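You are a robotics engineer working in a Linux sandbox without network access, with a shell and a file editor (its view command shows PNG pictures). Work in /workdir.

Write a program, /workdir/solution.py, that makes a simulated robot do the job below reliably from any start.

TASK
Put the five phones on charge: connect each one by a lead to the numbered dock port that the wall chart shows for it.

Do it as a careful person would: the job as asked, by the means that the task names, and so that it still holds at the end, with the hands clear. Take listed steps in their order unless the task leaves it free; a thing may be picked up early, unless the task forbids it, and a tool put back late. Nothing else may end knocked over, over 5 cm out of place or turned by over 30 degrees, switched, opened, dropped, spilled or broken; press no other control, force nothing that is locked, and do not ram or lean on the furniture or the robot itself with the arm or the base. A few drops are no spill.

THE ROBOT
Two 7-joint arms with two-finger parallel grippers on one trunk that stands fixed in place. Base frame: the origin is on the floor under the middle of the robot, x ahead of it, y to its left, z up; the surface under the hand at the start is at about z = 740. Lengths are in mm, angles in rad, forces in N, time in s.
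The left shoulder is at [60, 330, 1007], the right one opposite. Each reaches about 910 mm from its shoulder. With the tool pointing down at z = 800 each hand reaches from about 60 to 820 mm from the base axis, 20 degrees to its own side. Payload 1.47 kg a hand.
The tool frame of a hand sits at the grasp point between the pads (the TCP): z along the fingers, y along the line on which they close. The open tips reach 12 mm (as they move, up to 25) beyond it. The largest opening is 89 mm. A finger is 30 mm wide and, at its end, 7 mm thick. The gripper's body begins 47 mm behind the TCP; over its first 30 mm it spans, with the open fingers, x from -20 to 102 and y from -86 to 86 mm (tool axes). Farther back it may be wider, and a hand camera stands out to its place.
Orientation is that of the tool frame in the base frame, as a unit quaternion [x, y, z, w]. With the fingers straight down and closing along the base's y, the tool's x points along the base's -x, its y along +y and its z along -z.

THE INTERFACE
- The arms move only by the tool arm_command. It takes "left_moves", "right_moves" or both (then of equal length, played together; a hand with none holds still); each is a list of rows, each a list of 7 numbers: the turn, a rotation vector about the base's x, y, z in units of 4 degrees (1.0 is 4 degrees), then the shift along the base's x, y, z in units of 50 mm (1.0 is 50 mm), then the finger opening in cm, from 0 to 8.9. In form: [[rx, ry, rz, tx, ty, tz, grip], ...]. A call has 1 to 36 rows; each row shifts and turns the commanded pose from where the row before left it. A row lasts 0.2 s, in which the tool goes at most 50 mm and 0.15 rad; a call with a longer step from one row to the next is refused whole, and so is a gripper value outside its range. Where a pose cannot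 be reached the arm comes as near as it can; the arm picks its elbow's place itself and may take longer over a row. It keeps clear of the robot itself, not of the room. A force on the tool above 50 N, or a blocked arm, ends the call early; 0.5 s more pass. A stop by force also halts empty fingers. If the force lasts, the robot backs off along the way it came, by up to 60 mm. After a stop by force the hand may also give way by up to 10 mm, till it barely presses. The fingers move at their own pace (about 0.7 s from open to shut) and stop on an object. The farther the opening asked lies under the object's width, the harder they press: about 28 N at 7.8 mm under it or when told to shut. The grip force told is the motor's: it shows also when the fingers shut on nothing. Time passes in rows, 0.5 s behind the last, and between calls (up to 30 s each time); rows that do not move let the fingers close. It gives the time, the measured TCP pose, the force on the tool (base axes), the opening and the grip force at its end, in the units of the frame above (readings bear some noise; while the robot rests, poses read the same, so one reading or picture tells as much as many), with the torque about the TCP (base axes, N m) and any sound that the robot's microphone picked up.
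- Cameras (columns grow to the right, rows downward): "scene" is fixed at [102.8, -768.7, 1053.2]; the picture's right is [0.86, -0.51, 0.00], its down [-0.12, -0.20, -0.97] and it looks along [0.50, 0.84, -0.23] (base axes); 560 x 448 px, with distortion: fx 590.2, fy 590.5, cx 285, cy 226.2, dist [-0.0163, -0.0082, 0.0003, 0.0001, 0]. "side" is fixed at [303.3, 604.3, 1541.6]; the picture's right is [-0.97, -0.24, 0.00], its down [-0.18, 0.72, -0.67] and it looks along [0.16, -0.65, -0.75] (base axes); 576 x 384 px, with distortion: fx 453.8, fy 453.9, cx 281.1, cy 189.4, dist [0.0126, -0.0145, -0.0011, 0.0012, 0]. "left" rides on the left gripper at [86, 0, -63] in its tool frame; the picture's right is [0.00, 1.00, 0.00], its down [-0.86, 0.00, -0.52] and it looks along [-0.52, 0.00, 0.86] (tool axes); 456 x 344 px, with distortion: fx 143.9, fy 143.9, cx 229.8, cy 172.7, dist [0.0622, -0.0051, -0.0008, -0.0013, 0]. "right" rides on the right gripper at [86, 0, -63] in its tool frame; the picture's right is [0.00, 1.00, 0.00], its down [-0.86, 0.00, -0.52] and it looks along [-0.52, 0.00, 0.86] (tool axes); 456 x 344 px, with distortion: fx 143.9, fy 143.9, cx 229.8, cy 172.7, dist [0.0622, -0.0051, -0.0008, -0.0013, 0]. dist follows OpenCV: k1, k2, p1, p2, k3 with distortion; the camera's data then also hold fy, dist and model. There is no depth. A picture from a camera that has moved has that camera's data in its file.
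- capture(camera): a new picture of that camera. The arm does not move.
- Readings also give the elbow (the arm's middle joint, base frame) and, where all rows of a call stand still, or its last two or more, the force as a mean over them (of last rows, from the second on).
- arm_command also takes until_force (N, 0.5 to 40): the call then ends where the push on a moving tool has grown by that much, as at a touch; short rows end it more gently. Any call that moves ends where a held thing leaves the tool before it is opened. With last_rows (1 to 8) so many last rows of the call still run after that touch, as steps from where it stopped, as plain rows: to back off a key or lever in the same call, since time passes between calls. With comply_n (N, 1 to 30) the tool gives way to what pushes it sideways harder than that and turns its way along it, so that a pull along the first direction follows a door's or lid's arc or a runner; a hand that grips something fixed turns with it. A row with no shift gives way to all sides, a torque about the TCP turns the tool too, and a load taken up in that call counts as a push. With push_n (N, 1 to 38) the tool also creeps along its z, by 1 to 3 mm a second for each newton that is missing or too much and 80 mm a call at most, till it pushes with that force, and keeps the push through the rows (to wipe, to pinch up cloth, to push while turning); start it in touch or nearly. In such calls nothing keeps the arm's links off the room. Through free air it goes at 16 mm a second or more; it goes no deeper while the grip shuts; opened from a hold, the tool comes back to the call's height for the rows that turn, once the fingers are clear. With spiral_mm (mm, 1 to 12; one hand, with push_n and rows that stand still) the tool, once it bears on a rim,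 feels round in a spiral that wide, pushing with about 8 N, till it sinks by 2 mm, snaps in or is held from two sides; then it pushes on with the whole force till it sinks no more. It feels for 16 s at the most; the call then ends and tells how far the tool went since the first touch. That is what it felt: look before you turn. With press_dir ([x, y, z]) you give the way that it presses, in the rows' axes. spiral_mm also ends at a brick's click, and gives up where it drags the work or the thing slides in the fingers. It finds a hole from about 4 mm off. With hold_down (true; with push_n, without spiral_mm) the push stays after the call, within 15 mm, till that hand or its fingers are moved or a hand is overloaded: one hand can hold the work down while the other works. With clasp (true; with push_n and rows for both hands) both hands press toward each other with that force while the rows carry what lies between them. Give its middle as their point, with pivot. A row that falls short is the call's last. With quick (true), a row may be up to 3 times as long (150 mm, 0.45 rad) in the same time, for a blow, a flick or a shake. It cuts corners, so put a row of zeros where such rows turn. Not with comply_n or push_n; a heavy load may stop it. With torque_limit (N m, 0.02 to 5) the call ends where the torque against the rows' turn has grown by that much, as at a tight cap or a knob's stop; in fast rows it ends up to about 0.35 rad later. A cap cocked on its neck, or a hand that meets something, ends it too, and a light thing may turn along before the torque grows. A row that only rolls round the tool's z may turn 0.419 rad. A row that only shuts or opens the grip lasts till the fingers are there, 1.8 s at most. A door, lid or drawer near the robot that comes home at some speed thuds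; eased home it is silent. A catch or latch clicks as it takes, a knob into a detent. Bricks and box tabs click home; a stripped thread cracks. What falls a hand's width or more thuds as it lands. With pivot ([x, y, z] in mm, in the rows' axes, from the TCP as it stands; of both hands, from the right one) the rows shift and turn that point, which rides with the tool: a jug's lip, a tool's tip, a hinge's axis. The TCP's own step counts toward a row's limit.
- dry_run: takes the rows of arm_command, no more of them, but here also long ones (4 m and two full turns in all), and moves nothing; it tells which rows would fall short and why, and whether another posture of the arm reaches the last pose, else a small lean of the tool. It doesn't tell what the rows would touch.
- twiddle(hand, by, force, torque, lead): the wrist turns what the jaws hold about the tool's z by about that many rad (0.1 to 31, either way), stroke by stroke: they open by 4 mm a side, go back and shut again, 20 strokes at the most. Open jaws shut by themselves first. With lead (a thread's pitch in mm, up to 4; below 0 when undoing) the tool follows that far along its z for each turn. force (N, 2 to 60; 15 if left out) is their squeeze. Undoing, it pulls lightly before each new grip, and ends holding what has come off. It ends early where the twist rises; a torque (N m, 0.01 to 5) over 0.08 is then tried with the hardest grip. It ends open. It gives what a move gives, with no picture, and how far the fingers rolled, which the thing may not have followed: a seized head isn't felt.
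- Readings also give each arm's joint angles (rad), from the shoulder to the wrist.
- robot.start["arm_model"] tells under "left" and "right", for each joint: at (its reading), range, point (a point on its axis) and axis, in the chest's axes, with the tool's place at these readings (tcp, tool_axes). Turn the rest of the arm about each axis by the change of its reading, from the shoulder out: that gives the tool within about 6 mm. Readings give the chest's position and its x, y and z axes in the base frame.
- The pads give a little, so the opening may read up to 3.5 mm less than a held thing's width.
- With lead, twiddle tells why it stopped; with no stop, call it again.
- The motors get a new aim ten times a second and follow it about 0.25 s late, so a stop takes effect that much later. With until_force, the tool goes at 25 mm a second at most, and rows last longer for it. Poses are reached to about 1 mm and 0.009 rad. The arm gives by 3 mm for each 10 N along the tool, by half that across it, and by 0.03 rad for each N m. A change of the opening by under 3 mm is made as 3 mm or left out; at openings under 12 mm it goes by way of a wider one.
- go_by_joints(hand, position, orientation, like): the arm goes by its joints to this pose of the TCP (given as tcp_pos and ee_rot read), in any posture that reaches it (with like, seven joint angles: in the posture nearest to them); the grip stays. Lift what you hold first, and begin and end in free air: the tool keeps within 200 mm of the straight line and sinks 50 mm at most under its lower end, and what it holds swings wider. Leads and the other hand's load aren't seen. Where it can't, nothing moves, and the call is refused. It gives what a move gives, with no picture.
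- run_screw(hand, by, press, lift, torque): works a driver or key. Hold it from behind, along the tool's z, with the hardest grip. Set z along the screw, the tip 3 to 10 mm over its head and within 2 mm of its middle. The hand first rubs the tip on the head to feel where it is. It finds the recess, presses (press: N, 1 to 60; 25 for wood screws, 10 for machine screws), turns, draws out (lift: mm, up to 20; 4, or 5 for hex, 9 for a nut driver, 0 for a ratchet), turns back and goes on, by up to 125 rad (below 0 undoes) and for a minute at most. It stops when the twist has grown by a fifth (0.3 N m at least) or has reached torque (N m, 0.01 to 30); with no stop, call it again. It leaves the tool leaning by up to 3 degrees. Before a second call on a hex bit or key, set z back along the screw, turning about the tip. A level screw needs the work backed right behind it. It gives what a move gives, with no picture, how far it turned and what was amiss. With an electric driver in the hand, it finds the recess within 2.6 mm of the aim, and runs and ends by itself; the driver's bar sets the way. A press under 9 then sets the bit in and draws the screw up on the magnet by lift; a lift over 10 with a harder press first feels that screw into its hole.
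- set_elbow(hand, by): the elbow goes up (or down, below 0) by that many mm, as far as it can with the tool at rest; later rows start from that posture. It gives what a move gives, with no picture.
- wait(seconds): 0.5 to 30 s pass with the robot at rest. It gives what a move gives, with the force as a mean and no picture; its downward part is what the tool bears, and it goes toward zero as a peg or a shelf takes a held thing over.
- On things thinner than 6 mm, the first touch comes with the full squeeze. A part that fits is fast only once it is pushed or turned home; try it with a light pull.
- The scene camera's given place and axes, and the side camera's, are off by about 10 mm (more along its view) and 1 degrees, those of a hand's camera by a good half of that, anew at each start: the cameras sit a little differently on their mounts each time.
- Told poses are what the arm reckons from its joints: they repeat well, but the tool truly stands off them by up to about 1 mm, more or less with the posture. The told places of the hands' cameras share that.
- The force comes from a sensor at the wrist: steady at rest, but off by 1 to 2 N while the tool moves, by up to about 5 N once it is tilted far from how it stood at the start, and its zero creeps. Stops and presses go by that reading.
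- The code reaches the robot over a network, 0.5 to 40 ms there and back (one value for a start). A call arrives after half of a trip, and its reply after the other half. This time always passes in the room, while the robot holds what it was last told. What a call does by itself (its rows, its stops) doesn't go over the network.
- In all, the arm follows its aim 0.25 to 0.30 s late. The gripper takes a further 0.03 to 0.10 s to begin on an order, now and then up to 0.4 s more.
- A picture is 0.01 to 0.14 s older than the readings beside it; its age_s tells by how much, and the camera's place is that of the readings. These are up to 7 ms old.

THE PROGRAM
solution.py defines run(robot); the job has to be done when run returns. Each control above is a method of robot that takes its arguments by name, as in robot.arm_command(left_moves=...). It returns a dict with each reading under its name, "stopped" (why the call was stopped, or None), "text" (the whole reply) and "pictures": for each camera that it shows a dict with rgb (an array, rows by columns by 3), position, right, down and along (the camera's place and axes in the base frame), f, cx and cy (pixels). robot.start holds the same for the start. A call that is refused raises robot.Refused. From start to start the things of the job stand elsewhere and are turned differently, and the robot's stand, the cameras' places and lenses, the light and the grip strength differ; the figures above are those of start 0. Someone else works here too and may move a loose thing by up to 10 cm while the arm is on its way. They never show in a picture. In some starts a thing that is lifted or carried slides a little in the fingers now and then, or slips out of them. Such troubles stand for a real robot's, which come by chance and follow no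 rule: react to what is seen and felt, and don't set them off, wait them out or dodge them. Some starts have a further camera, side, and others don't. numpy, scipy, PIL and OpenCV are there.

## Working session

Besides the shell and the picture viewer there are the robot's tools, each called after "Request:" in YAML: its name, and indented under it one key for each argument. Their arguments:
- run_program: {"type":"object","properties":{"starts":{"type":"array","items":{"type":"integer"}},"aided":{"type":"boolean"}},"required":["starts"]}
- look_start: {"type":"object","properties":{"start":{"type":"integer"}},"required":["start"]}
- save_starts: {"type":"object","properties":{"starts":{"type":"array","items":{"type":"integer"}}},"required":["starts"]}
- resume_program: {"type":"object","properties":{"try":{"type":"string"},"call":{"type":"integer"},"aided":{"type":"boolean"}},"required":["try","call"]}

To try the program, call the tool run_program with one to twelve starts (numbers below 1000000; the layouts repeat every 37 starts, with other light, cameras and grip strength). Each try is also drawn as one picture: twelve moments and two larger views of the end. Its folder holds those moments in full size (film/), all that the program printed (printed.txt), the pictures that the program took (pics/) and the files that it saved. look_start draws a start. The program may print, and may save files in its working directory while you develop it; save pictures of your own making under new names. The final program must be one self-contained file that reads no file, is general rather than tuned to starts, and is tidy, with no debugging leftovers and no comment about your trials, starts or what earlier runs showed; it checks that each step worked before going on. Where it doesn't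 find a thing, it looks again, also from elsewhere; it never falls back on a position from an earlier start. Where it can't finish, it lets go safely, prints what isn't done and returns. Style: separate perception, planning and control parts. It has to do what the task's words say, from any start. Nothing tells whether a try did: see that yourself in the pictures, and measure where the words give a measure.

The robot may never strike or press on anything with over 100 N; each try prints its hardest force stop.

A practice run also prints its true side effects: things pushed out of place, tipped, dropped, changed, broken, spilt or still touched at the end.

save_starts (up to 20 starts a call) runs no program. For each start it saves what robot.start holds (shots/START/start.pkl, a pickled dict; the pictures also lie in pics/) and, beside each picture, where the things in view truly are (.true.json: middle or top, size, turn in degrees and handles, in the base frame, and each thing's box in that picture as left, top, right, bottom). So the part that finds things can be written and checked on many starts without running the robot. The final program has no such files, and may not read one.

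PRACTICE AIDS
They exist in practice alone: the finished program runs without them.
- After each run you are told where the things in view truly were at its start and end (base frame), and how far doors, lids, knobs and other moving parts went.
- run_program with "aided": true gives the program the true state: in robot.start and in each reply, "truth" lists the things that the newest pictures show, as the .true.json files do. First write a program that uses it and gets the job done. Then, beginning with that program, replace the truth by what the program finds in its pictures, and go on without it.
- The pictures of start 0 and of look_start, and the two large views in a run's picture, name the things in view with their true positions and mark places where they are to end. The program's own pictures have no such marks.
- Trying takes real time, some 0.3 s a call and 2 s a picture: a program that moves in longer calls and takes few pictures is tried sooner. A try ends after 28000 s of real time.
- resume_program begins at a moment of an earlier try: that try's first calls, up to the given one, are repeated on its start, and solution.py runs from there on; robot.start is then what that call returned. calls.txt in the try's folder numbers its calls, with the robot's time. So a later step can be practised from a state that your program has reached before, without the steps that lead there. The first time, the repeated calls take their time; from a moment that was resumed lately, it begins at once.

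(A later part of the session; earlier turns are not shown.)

```bash
cd /workdir && ls && wc -l src/*.py && cat src/00_head.py src/10_things.py src/50_plan.py
```

```text
__pycache__
cam.py
data.py
dev
explib.py
fit1.py
lay.py
main.py
mk.py
pics
pr.sh
runs
rv.py
shots
sm.py
solution.py
src
start0
t_cal.py
t_chart.py
t_close.py
t_hold.py
t_plan.py
t_plug.py
tmp
tools.py
   17 src/00_head.py
   61 src/10_things.py
  113 src/20_geometry.py
   81 src/30_view.py
  122 src/35_dock.py
  115 src/40_chart.py
  231 src/45_plugs.py
  221 src/50_plan.py
  180 src/60_control.py
  254 src/70_job.py
 1395 total
"""Put five phones on charge: lead each one to the dock port that the wall chart gives it.

Parts: known things, geometry, perception, planning, control, and the job itself.
Lengths are in mm, forces in N and angles in degrees unless a name says otherwise.

The dock frame has its origin on the table, under the middle of the dock's face:
x points into the dock, y along it to the left and z up.
"""
from dataclasses import dataclass, field, replace
from itertools import product

import cv2
import numpy as np
from scipy import ndimage
from scipy.optimize import least_squares, linear_sum_assignment, minimize
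from scipy.spatial.transform import Rotation


# ======================================================================================
# Known things: sizes and colours, but no places
# ======================================================================================

TABLE_HEIGHT = 740.0
BAYS = 5
PITCH = 104.0
PORT_Y = PITCH * (2 - np.arange(BAYS))          # ports and their labels, from left to right
PHONE_Y = PORT_Y + PITCH / 2                    # phone cradles, from left to right
LABEL_WIDTH, LABEL_HEIGHT, LABEL_Z = 66.6, 30.4, 19.0
PHONE_FACE_X, PHONE_SOCKET_Z = 2.0, 48.7
WALL_DISTANCE = 250.0                           # roughly; it only sets the scale of the chart

FINGER_LENGTH = 25.0                            # beyond the TCP, when nearly shut
FINGER_WIDTH = 30.0
FINGER_THICKNESS = 7.0
KNUCKLE_THICKNESS = 11.5
FINGER_PROFILE = ((0, 16.9, 17, 40, 45, 55, 62, 67),      # height above the finger's end, and
                  (7, 7, 11.5, 11.5, 16, 23, 30, 45))     # how far out it reaches from its pad


@dataclass(frozen=True)
class PlugKind:
    """A plug's sizes. Places along it count from its middle towards its tip."""
    name: str
    width: float
    height: float
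    rear: float         # rear and front of the moulded body
    front: float
    tip: float
    tip_width: float
    tip_height: float
    grip: float         # where the TCP holds it
    travel: float       # how deep the tip goes into its socket


WIDE = PlugKind("wide", 16.0, 9.0, -13.0, 13.0, 22.0, 12.0, 4.5, -5.0, 8.0)
SLIM = PlugKind("slim", 12.0, 8.0, -11.0, 12.5, 19.0, 8.3, 2.6, -4.5, 6.5)
ROUND = PlugKind("round", 9.0, 9.0, -14.0, 9.0, 23.0, 3.5, 3.5, -8.0, 13.5)
RELIEF_LENGTH, RELIEF_WIDTH = 8.0, 5.5
CORD_LENGTH, CORD_WIDTH = 395.0, 3.2


@dataclass(frozen=True)
class Lead:
    """A lead: a wide plug at one end and `phone_plug` at the other."""
    name: str
    phone_plug: PlugKind
    colour: tuple       # red, green and blue of a lit face, as multiples of the table's
    shades: tuple       # how much darker and lighter it can look


LEADS = (Lead("white", SLIM, (1.16, 1.23, 1.45), (0.72, 1.35)),
         Lead("black", SLIM, (0.31, 0.33, 0.40), (0.30, 1.60)),
         Lead("purple", SLIM, (0.61, 0.48, 1.08), (0.50, 1.45)),
         Lead("pink", SLIM, (1.20, 0.78, 1.14), (0.55, 1.30)),
         Lead("grey", ROUND, (0.65, 0.71, 0.86), (0.68, 1.20)))
METAL_COLOUR, METAL_SHADES = (0.72, 0.75, 0.87), (0.55, 2.2)
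TABLE_SHADES = (0.55, 1.2)


# ======================================================================================
# Planning
# ======================================================================================

FINGER_GAP = 3.2            # between each open finger and the plug
CROWDED = 15.0              # mm^2 of other things in the fingers' way
WAITING_X = -72.0           # how far before the dock a plug is laid down
PATIENCE = 2                # setbacks after which other plugs get their turn


@dataclass(eq=False)
class Task:
    """One plug and the socket that it has to go into."""
    lead: Lead
    kind: PlugKind
    socket: np.ndarray
    socket_name: str
    plug: Plug = None
    joined: bool = False
    shifts: int = 0
    setbacks: int = 0

    @property
    def seated_place(self):
        """Where the plug's middle is when it is home."""
        return self.socket + [self.kind.travel - self.kind.tip, 0, 0]

    @property
    def whereabouts(self):
        return self.seated_place if self.joined else self.plug and self.plug.centre

    def __str__(self):
        return f"{self.lead.name} lead's {self.kind.name} plug into {self.socket_name}"


def plan_tasks(bays, port_of, plugs):
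    """Give each phone the nearest lead that fits its socket, and make a task of each plug."""
    cost = np.zeros((BAYS, BAYS))
    for (row, lead), (column, bay) in product(enumerate(LEADS), enumerate(bays)):
        ys = [plug.centre[1] for plug in plugs if plug.lead is lead]
        cost[row, column] = (1e6 * abs(bay.socket_width - lead.phone_plug.tip_width)
                             + ((np.mean(ys) - PHONE_Y[column]) ** 2 if ys else 0.0))
    tasks = []
    for lead, bay in zip(LEADS, linear_sum_assignment(cost)[1]):
        phone = np.array([PHONE_FACE_X, PHONE_Y[bay], PHONE_SOCKET_Z])
        port = np.array([0.0, PORT_Y[port_of[bay]], LABEL_Z])
        tasks += [Task(lead, lead.phone_plug, phone, f"phone {bay + 1} from the left"),
                  Task(lead, WIDE, port, f"port {port_of[bay] + 1}")]
    return tasks


@dataclass
class Hold:
    """A place to shut the fingers: on a plug, or on its cord."""
    pose: Pose          # on the table under the TCP, with x towards the plug's tip
    width: float
    on_plug: bool = True
    crowding: float = 0.0       # how much of other things lies in the fingers' way (mm^2)

    @property
    def opening(self):
        return max(self.width + 2 * FINGER_GAP, 13.0)

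    def hand(self, flip=0.0):
        """The hand there, with the finger ends on the table. A flip of 180 has it facing back."""
        return self.pose @ Pose(FINGER_LENGTH * UP, hand_axes(flip))

    def footprint(self):
        """Points of the table that have to be clear for the fingers to take nothing else."""
        half = np.array([FINGER_WIDTH / 2 + 2, self.opening / 2 + FINGER_THICKNESS + 1])
        return self.pose.outer(plane_grid([*-half, 0], [0, 1, 0], [1, 0, 0], 2 * half[::-1] + 1, 1.0))


def plug_hold(plug):
    return Hold(plug.pose @ level_pose(plug.kind.grip, 0, 0, 0), plug.width)


def cord_holds(cord):
    """Holds along a traced cord, from the plug outwards."""
    holds = []
    for middle in range(4, len(cord) - 3):
        chord = cord[middle - 3] - cord[middle + 3]
        place = cord[middle - 3:middle + 4].mean(axis=0)
        holds.append(Hold(level_pose(*place[:2], 0, np.degrees(np.arctan2(chord[1], chord[0]))), CORD_WIDTH, False))
    return holds


def hits_fixture(hold, tasks):
    """Whether the fingers, on their way down, would meet the dock or a plug in its socket."""
    y = np.arange(-280.0, 320.0, 4.0)
    solid = [np.c_[0 * y, y, 0 * y + PHONE_SOCKET_Z + 7]]
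    for task in tasks:
        if task.joined:
            x = np.arange(-48.0, 0.0, 3.0)
            half = np.where(x > -28, task.kind.width, RELIEF_WIDTH) / 2
            solid += [task.socket + np.c_[x, side * half, 0 * x + task.kind.height / 2] for side in (1, -1)]
    along, across, height = np.abs(hold.pose.inner(np.concatenate(solid))).T
    outline = hold.opening / 2 + np.interp(height, *FINGER_PROFILE)
    return bool(((along < FINGER_WIDTH / 2 + 2) & (across < outline + 1)).any())


def choose_hold(patch, task, tasks):
    """The plug's own hold if it is free, else the freest one on its cord, or None."""
    cord = trace_cord(patch, task.plug)
    clutter = patch.clutter(task.plug, cord) | ~patch.known
    holds = [replace(hold, crowding=float(patch.sample(clutter, hold.footprint(), outside=1.0).sum()))
             for hold in [plug_hold(task.plug)] + cord_holds(cord) if not hits_fixture(hold, tasks)]

    def cost(hold):
        return (max(hold.crowding, CROWDED / 2) + CROWDED * (not hold.on_plug)
                + np.linalg.norm(hold.pose.origin - task.plug.centre) / 5)

    return min(holds, key=cost, default=None)


def mouth_pose(task, grip_height):
    """The hand with the plug's tip just at its socket; it took the plug at a TCP height."""
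    kind = task.kind
    return Pose(task.socket + [kind.grip - kind.tip, 0, grip_height - kind.height / 2], hand_axes())


def partner(task, tasks):
    return next(other for other in tasks if other.lead is task.lead and other is not task)


def laid_at(plug, y):
    """The plug lying in the lane at y, facing the dock."""
    return replace(plug, centre=np.array([WAITING_X, y, 0.0]), yaw=0.0, on_edge=False)


def free_place(patch, plug, wish):
    """The place nearest to the wished one where the fingers will find the plug free."""
    clutter = patch.clutter(plug, trace_cord(patch, plug))
    room = cv2.distanceTransform(np.uint8(~clutter), cv2.DIST_L2, 5) * patch.step

    def cost(place):
        clear = patch.sample(room, plug_hold(place).footprint()[::3, ::3], outside=10.0)
        return (np.linalg.norm((place.centre - wish.centre) * [0.6, 1, 0]) / 10
                + np.interp(clear.min(), [0, 10], [7, 0]) + 15 * np.interp(clear, [0, 6], [1, 0]).mean())

    return min((replace(wish, centre=wish.centre + [dx, dy, 0])
                for dx, dy in product(range(-90, 11, 10), range(-64, 65, 4))), key=cost)


def cord_legs(end, other_end):
    """Points of the two legs of a cord between two plugs, which lies roughly as a V behind them."""
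    rears = np.array([end[:2], other_end[:2]]) - [35, 0]
    depth = np.sqrt(max((CORD_LENGTH / 2 - 22) ** 2 - (np.linalg.norm(rears[0] - rears[1]) / 2) ** 2, 0.0))
    apex = rears.mean(axis=0) - [depth, 0]
    return [np.r_[np.linspace(rear + [45, 0], rear, 6), np.linspace(rear, apex, 25)] for rear in rears]


def passes(cord, plug, gap):
    return np.linalg.norm(cord - plug_hold(plug).pose.origin[:2], axis=1).min() < gap


def covered_by(task, end, tasks):
    """The loose plugs that the task's cord will run over when its plug is at `end`."""
    other = partner(task, tasks)
    leg, far_leg = cord_legs(end, end if other.whereabouts is None else other.whereabouts)
    gap = 28.0 if task.kind is WIDE else 38.0     # a cord from a phone hangs high and needs more room
    return [loose for loose in tasks if loose is not task and loose.plug is not None
            and (passes(leg, loose.plug, gap) or other.joined and passes(far_leg, loose.plug, 28.0))]


def crosses_loose_end(task, y, tasks):
    """Whether the plug would change sides with the lead's other plug, and so throw that about."""
    other = partner(task, tasks).plug
    return other is not None and (y - other.centre[1]) * (task.plug.centre[1] - other.centre[1]) < 0


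def step_aside(task, pending, tasks):
    """The nearest place where a plug is clear of other cords and of those of the pending tasks."""
    cords = []
    for other in tasks:
        end = other.seated_place if other in pending else other.whereabouts
        far_end = partner(other, tasks).whereabouts
        if other is not task and end is not None:
            cords.append(cord_legs(end, end if far_end is None else far_end)[0])

    def cost(place):
        y = place.centre[1]
        return (abs(y - task.plug.centre[1]) / 100 + 1.5 * crosses_loose_end(task, y, tasks)
                + 2.0 * len(covered_by(task, place.centre, tasks))
                + 4.0 * sum(passes(cord, place, 28.0) for cord in cords))

    lanes = [PHONE_Y[0] + PITCH / 2, *PORT_Y, task.socket[1]]
    place = min((laid_at(task.plug, y) for y in lanes), key=cost)
    return place if cost(place) < 4.0 and np.linalg.norm(place.centre - task.plug.centre) > 12 else None


def make_way(task, pending, tasks):
    """The first step towards connecting a task's plug without burying another, or None."""
    in_way = covered_by(task, task.seated_place, tasks)
    if not in_way:
        return task, None
    if len(pending) == 2:
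        return None
    for other in in_way:
        if other in pending or other.setbacks > PATIENCE:
            continue
        ready = other.kind is not WIDE or not crosses_loose_end(other, other.socket[1], tasks)
        step = make_way(other, pending + [task], tasks) if ready else None
        if step is not None:
            return step
        place = step_aside(other, pending + [task], tasks)
        if place is not None and other.shifts <= PATIENCE:
            return other, place
    return None


def next_step(tasks):
    """The next task, and the place to lay its plug at (None if it is to go into its socket).

    Cords run back from their sockets in lanes and would bury the loose plugs there, so those are
    connected or moved aside first. The phones' plugs have the first turn, from left to right.
    """
    queue = sorted((task for task in tasks if task.plug is not None),
                   key=lambda task: (task.setbacks // (PATIENCE + 1), task.kind is WIDE, -task.socket[1]))
    return (make_way(queue[0], [], tasks) or (queue[0], None)) if queue else (None, None)
```

```bash
cd /workdir && cat src/60_control.py src/70_job.py
```

```text
# ======================================================================================
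# Control
# ======================================================================================

class Arm:
    """One arm, with its camera. Poses and forces are given in `frame`.

    Rows are relative to the commanded pose, so that pose is tracked as `aim`.
    """

    MAX_ROWS = 36
    MAX_TURN = 0.12

    def __init__(self, robot, side):
        self.robot, self.side = robot, side
        self.sign = 1 if side == "left" else -1
        self.kinematics = Kinematics(robot.start, side)
        self.reply = robot.start
        self.frame, self.mount = level_pose(0, 0, TABLE_HEIGHT, 0), np.zeros(6)
        self.aim = self.pose
        self.opening = min(self.width, 89.0)
        self.parked = False

    def work_in(self, frame):
        self.aim, self.frame = frame.inverse() @ self.frame @ self.aim, frame

    def _read(self, name):
        return self.reply[f"{self.side}_{name}"]

    @property
    def pose_in_base(self):
        return Pose(self._read("tcp_pos"), Rotation.from_quat(self._read("ee_rot")).as_matrix())

    @property
    def pose(self):
        return self.frame.inverse() @ self.pose_in_base

    @property
    def width(self):
        return float(self._read("width"))

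    @property
    def force(self):
        return self.reply.get(f"{self.side}_mean force", self._read("contact_force")) @ self.frame.axes

    def heard(self, sound):
        return sound in str(self.reply.get("heard", ""))

    def room(self, pose):
        """How far the joints stay from their limits at a pose (rad); below 0 if it is out of reach."""
        found = self.kinematics.posture(self.frame @ pose)
        return -1.0 if found is None else found[1]

    def _rows(self, poses, step):
        rows, last = [], self.aim
        for pose in poses:
            shift = self.frame.axes @ (pose.origin - last.origin)
            spin = self.frame.axes @ Rotation.from_matrix(pose.axes @ last.axes.T).as_rotvec()
            count = int(max(1, np.ceil(np.linalg.norm(shift) / step),
                            np.ceil(np.linalg.norm(spin) / self.MAX_TURN)))
            row = np.r_[np.degrees(spin) / 4 / count, shift / 50 / count, self.opening / 10]
            rows += [row.tolist()] * count
            last = pose
        return rows

    def move(self, *poses, step=35.0, opening=None, rest=0, pressing=False, **options):
        """Go straight through the poses; tells whether the last one was reached without a stop."""
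        if opening is not None:
            self.opening = float(np.clip(opening, 0, 89))
        rows = self._rows(poses, step) + [[0.0] * 6 + [self.opening / 10]] * rest
        for first in range(0, len(rows), self.MAX_ROWS):
            self.reply = self.robot.arm_command(
                **{f"{self.side}_moves": rows[first:first + self.MAX_ROWS]}, **options)
            if self.reply["stopped"] or "out of reach" in self.reply["text"]:
                self.aim = self.pose
                return False
        if poses:
            self.aim = poses[-1]
        if not pressing:
            error = self.pose.origin - self.aim.origin
            if np.linalg.norm(error) > 4.0:
                self.aim = self.pose
                return False
            self.aim = self.aim.shifted(0.25 * error)
        return True

    def shift(self, by, **options):
        return self.move(self.aim.shifted(by), **options)

    def rise_to(self, height, **options):
        return self.aim.origin[2] >= height - 2 or self.move(self.aim.at_height(height), **options)

    def set_opening(self, opening, **options):
        self.move(opening=opening, rest=2, **options)

    def travel(self, pose):
        """Go through free air by the joints, into an easy posture; tells whether it got there."""
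        goal = self.frame @ pose
        found = self.kinematics.posture(goal)
        if found is None:
            return False
        try:
            self.reply = self.robot.go_by_joints(
                hand=self.side, position=goal.origin.tolist(),
                orientation=Rotation.from_matrix(goal.axes).as_quat().tolist(), like=found[0].tolist())
        except self.robot.Refused:
            return self.move(pose)
        arrived = not self.reply["stopped"] and np.linalg.norm(self.pose.origin - pose.origin) < 4.0
        self.aim = pose if arrived else self.pose
        return arrived

    def look(self):
        picture = self.robot.capture(camera=self.side)["pictures"][self.side]
        return View(picture, self.pose_in_base, self.width, self.frame, self.mount)


class Arms:
    """Both arms. One works over the table at a time, while the other waits at its side."""

    CLEAR_HEIGHT = 100.0        # of the TCP: the fingers pass over the dock and its cords
    TRAVEL_HEIGHT = 200.0

    def __init__(self, robot):
        self.left, self.right = Arm(robot, "left"), Arm(robot, "right")

    def __iter__(self):
        return iter((self.left, self.right))

    def park(self, arm):
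        if not arm.parked:
            arm.rise_to(self.TRAVEL_HEIGHT)
            rest = Pose([330, 500 * arm.sign, TABLE_HEIGHT + 280], hand_axes(30 * arm.sign))
            arm.parked = arm.travel(arm.frame.inverse() @ rest)

    def bring(self, arm, pose, opening=None):
        """Take an empty hand to a pose over the table; tells whether it got there."""
        self.park(self.right if arm is self.left else self.left)
        if not arm.parked:
            arm.rise_to(self.CLEAR_HEIGHT)
            if arm.move(pose, opening=opening, rest=1):
                return True
            arm.rise_to(self.TRAVEL_HEIGHT)
        arm.parked = False
        return (arm.travel(pose.at_height(max(pose.origin[2], self.TRAVEL_HEIGHT)))
                and arm.move(pose, opening=opening, rest=1))


def touch_down(arm, height, force):
    """Lower the hand till it touches something; returns the height of the finger ends there."""
    arm.move(arm.aim.at_height(height + 6), step=5, until_force=force + 2)
    if not arm.reply["stopped"]:
        arm.move(arm.aim.at_height(height - 4), step=1.2, until_force=force)
    return arm.pose.origin[2] - FINGER_LENGTH


def ease(arm, axes):
    """Let go of the push and the side loads, so that the hand merely holds what it grips."""
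    arm.move(Pose(arm.pose.origin, axes), step=4, rest=2, pressing=True)


def push_home(arm, mouth, kind):
    """Push the held plug in from `mouth`, the pose at which its tip meets the socket.

    The hand gives way to side loads. Tells whether the plug went home; if not, it is drawn back.
    """
    start = mouth.shifted([-3, 0, 0])
    arm.move(start, step=5, rest=2)
    zero, felt = arm.force, np.zeros(3)
    for stroke in (5,) + (3,) * 11:
        arm.shift([stroke, 0.35 * felt[1], 0.22 * felt[2]], step=1.5, rest=2, pressing=True)
        felt, depth = arm.force - zero, arm.pose.origin[0] - mouth.origin[0]
        if arm.heard("snap"):
            ease(arm, mouth.axes)
            return True
        if -felt[0] > 36 or (-felt[0] > 14 and depth < 1.0) or arm.width < kind.width - 4:
            break
    ease(arm, mouth.axes)
    arm.move(Pose([start.origin[0], *arm.aim.origin[1:]], start.axes), step=2, until_force=5)
    return False

# ======================================================================================
# The job
# ======================================================================================

class GiveUp(Exception):
    """The job can't be carried on."""


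class Job:
    DOCK_LOOKS = ((420, 60, 190), (340, 0, 230), (500, 160, 210), (460, -60, 170))
    LABEL_LOOKS = ((-110, 70, 135, 0, 30), (-45, 170, 95, 0, 22), (-55, 20, 90, 30, 22),
                   (-55, 110, 90, -30, 22), (-70, 90, 120, 0, 0))
    CHART_LOOKS = ((70, 20, 345, 55), (30, 60, 330, 60), (80, 90, 380, 50))
    SURVEY_Y = (215, 75, -65, -205)
    MOST_STEPS = 22

    def __init__(self, robot):
        self.arms = Arms(robot)
        self.tasks = []
        self.doubted = []

    # ---- getting to know the bench

    def find_dock(self):
        arm = self.arms.left
        for x, y, z in self.DOCK_LOOKS:
            self.arms.bring(arm, Pose([x, y, z], hand_axes(0, 35)), opening=24)
            dock, _ = search_dock(arm.look(), level_pose(x + 130, 0, 0, 0), (150, 240), np.arange(-12, 13, 3), 3.0)
            for _ in range(3):
                self.arms.bring(arm, dock @ Pose([-125, 0, 165], hand_axes(0, 35)))
                before, (dock, contrast) = dock, search_dock(arm.look(), dock, (40, 130), np.arange(-4, 5), 2.0)
                print("dock", dock.origin, contrast)
                if contrast > 0.3 and np.linalg.norm(dock.origin - before.origin) < 50:
                    return arm.frame @ dock
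        raise GiveUp("the dock wasn't found")

    def calibrate_arm(self, arm):
        """Tie the arm and its camera to the dock. Returns the views of the labels."""
        for spread in (0, 25, -25):
            views = []
            for x, y, z, yaw, tilt in self.LABEL_LOOKS + ((-95, 100, 85, 0, -25),):
                pose = Pose([x - abs(spread) / 2, arm.sign * y + spread, z], hand_axes(arm.sign * yaw, tilt))
                arm.move(pose, rest=1) if views else self.arms.bring(arm, pose, opening=24)
                views.append(arm.look())
            frame, mount, misfit = calibrate(views[:-1], views[-1], arm.frame)
            print("cal", frame.origin, mount, misfit)
            if misfit < 0.45:
                arm.work_in(frame)
                arm.mount = mount
                return [view.place(frame, mount) for view in views[:-1]]
        raise GiveUp(f"the {arm.side} camera couldn't be tied to the dock")

    def read_assignment(self, label_views):
        """The bays, and for each phone the bay of its port."""
        arm = self.arms.right
        for x, y, z, tilt in self.CHART_LOOKS:
            self.arms.bring(arm, Pose([x, -y, z], hand_axes(0, tilt)))
            bays, columns = read_bays(label_views), read_chart(arm.look())
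            port_of = bays and columns and match_chart(bays, columns)
            print("chart", port_of, bays and [(round(b.hue), round(b.socket_width, 1)) for b in bays])
            if port_of:
                return bays, port_of
        raise GiveUp("the chart couldn't be matched to the dock")

    def lay_flat(self, view, low, high, step):
        hidden = [joined_plug_corners(task.kind, task.socket) for task in self.tasks if task.joined]
        return TablePatch(view, low, high, step, hidden)

    def survey(self, ys):
        """Look the table over from above these places along the dock."""
        patches = []
        busy = self.arms.right if self.arms.left.parked else self.arms.left
        for y in sorted(ys, key=lambda y: (y * busy.sign < 0, abs(y - busy.aim.origin[1]))):
            arm = self.arms.left if y > 0 else self.arms.right
            if self.arms.bring(arm, Pose([-40, y, 135], hand_axes(0, -15))):
                patches.append(self.lay_flat(arm.look(), (-280, y - 150), (0, y + 150), 0.8))
        return patches

    def locate_plugs(self, patches):
        for lead in LEADS:
            loose = [task for task in self.tasks if task.lead is lead and not task.joined]
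            found = locate_ends(patches, lead, {task.kind: task.plug for task in loose}, self.doubted)
            for task in loose:
                task.plug = found.get(task.kind)

    def prepare(self):
        dock = self.find_dock()
        label_views = []
        for arm in self.arms:
            arm.work_in(dock)
            label_views += self.calibrate_arm(arm)
            dock = arm.frame
        bays, port_of = self.read_assignment(label_views)
        patches = self.survey(self.SURVEY_Y)
        plugs = [plug for lead in LEADS
                 for plug in locate_ends(patches, lead, {WIDE: None, lead.phone_plug: None}).values()]
        self.tasks = plan_tasks(bays, port_of, plugs)
        self.locate_plugs(patches)

    # ---- handling one plug

    def best_arm(self, poses):
        """The arm that reaches all the poses most easily, or None."""
        rooms = {arm: min(arm.room(pose) for pose in poses) for arm in self.arms}
        middle = np.mean([pose.origin[1] for pose in poses])
        arm = max(rooms, key=lambda arm: min(rooms[arm], 0.3) + arm.sign * middle / 2000)
        return arm if rooms[arm] > 0.03 else None

    def inspect(self, task):
        """Look straight down at the plug and measure it anew. Returns the patch, or None."""
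        for _ in range(3):
            expected, other = task.plug, partner(task, self.tasks)
            yaw = float(np.clip(wrap(2 * expected.yaw) / 2, -40, 40))
            over = Pose(expected.centre + 45 * heading(yaw) + 105 * UP, hand_axes(yaw, -12))
            arm = self.best_arm([over, mouth_pose(task, FINGER_LENGTH)]) or self.best_arm([over])
            if arm is None or not self.arms.bring(arm, over, opening=plug_hold(expected).opening):
                return None
            patch = self.lay_flat(arm.look(), expected.centre[:2] - 130, expected.centre[:2] + 130, 0.5)
            found = locate_ends([patch], task.lead, {end.kind: end.plug for end in (task, other) if not end.joined},
                                self.doubted)
            if task.kind not in found:
                return None
            task.plug = measure_plug(patch, found[task.kind])
            if other.kind in found and found[other.kind].fit > 0.45:
                other.plug = found[other.kind]
            if np.linalg.norm(task.plug.centre - expected.centre) < 30:
                return patch if task.plug.fit > 0.3 else None
        return None

    def grip(self, arm, hold, flip):
        """Shut the fingers at the hold. Returns how far above the table they came to rest."""
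        self.arms.bring(arm, hold.hand(flip).at_height(100), opening=hold.opening)
        rest = touch_down(arm, FINGER_LENGTH, 3.0)
        if rest < 8.0:
            arm.shift(0.7 * UP)
            arm.set_opening(0)
        return rest

    def release(self, arm):
        arm.set_opening(max(arm.width + 2 * FINGER_GAP, 13.0) if arm.opening == 0 else arm.opening)
        arm.move(arm.aim.shifted([-1, 0, 0]), arm.aim.shifted([-1, 0, 0]).at_height(105), step=15)

    def lay_down(self, arm, hand, lift):
        """Bring what the hand holds low over the table to a new pose, and let go of it there."""
        height = max(arm.aim.origin[2], FINGER_LENGTH + lift)
        arm.move(arm.aim.at_height(height), hand.at_height(height), step=6, until_force=7)
        touch_down(arm, FINGER_LENGTH, 2.5)
        self.release(arm)

    def insert(self, arm, task):
        """Carry the held plug to its socket and push it home. Tells whether it went in."""
        mouth = mouth_pose(task, arm.pose.origin[2])
        near = mouth.shifted([-14, 0, 0])
        lifted = arm.aim.at_height(88)
        if not arm.move(lifted, mouth.shifted([-30, 0, 0]).at_height(88), near, step=12, rest=1):
            return False
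        DEV("pre", arm, task)
        for dy, dz in ((0, 0), (1.4, 0), (-1.4, 0), (0, 1.4), (0, -1.4), (2.8, 0), (-2.8, 0)):
            if arm.width < task.kind.width - 4:
                return False
            if push_home(arm, mouth.shifted([0, dy, dz]), task.kind):
                print("SEATED", task, (dy, dz), arm.pose.origin - mouth.origin)
                return True
        arm.move(near, step=5)
        return False

    def connect(self, arm, task, hold):
        """Take the plug and put it into its socket. Tells whether all went as planned."""
        rest = self.grip(arm, hold, 0.0)
        print("GRIP", task, "rest", round(rest, 1), "width", arm.width, "crowding", round(hold.crowding))
        DEV("grip", arm, task)
        if rest < 2.2 and abs(arm.width - task.kind.width) < 1.8:
            task.joined = self.insert(arm, task)
        if task.joined or arm.opening > 0 or arm.width < 2:
            self.release(arm)
        else:
            self.lay_down(arm, plug_hold(laid_at(task.plug, task.socket[1])).hand(), 5)
        if task.joined:
            task.plug, self.doubted = None, []
        return task.joined

    def relay(self, task, hold, place):
        """Move the plug to another place on the table. Tells whether all went as planned."""
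        goal = replace(hold, pose=place.pose @ task.plug.pose.inverse() @ hold.pose)
        low, high = sorted((task.plug.centre[1], place.centre[1]))
        lift = max([12.0] + [other.socket[2] + 8 for other in self.tasks
                             if other.joined and low + 20 < other.socket[1] < high - 20])
        for flip in (0.0, 180.0):
            arm = self.best_arm([hold.hand(flip), goal.hand(flip)])
            if arm is not None:
                rest = self.grip(arm, hold, flip)
                print("RELAY", "to", place.centre, "" if hold.on_plug else f"CORD {hold.pose.origin}",
                      "rest", round(rest, 1), "width", arm.width, "crowding", round(hold.crowding))
                if arm.opening > 0 or arm.width < 1:
                    self.release(arm)
                    return False
                self.lay_down(arm, goal.hand(flip), lift if hold.on_plug and hold.crowding < CROWDED else 5.0)
                task.plug = place
                return True
        return False

    def take_step(self, task, place):
        """Connect the plug, or lay it at a place. Tells whether all went as planned."""
        expected = task.plug
        patch = self.inspect(task)
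        DEV("inspect", self.arms.left, task, patch)
        if patch is None:
            self.doubted.append(expected.centre)
            return False
        hold = choose_hold(patch, task, self.tasks)
        if hold is None:
            return False
        clean = hold.on_plug and hold.crowding < CROWDED
        if place is None and clean and not task.plug.on_edge:
            arm = self.best_arm([hold.hand(), mouth_pose(task, FINGER_LENGTH)])
            if arm is not None:
                return self.connect(arm, task, hold)
        if place is not None and clean:
            task.shifts += 1
        else:
            task.setbacks += 1
            towards = task.socket[1] if place is None else place.centre[1]
            place = laid_at(task.plug, task.plug.centre[1] + np.clip(towards - task.plug.centre[1], -20, 20))
        return self.relay(task, hold, free_place(patch, task.plug, place))

    def connect_all(self):
        for _ in range(self.MOST_STEPS):
            DEV("state", self)
            task, place = next_step(self.tasks)
            if task is None:
                return
            print("TASK", task, place and place.centre)
            if not self.take_step(task, place):
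                task.setbacks += 1
                self.locate_plugs(self.survey(self.SURVEY_Y))


def DEV(*a):
    pass


def run(robot):
    job = Job(robot)
    try:
        job.prepare()
        job.connect_all()
    except GiveUp as reason:
        print(f"Stopped: {reason}.")
    for arm in job.arms:
        job.arms.park(arm)
    for task in job.tasks:
        if not task.joined:
            print(f"Not done: {task}.")
```

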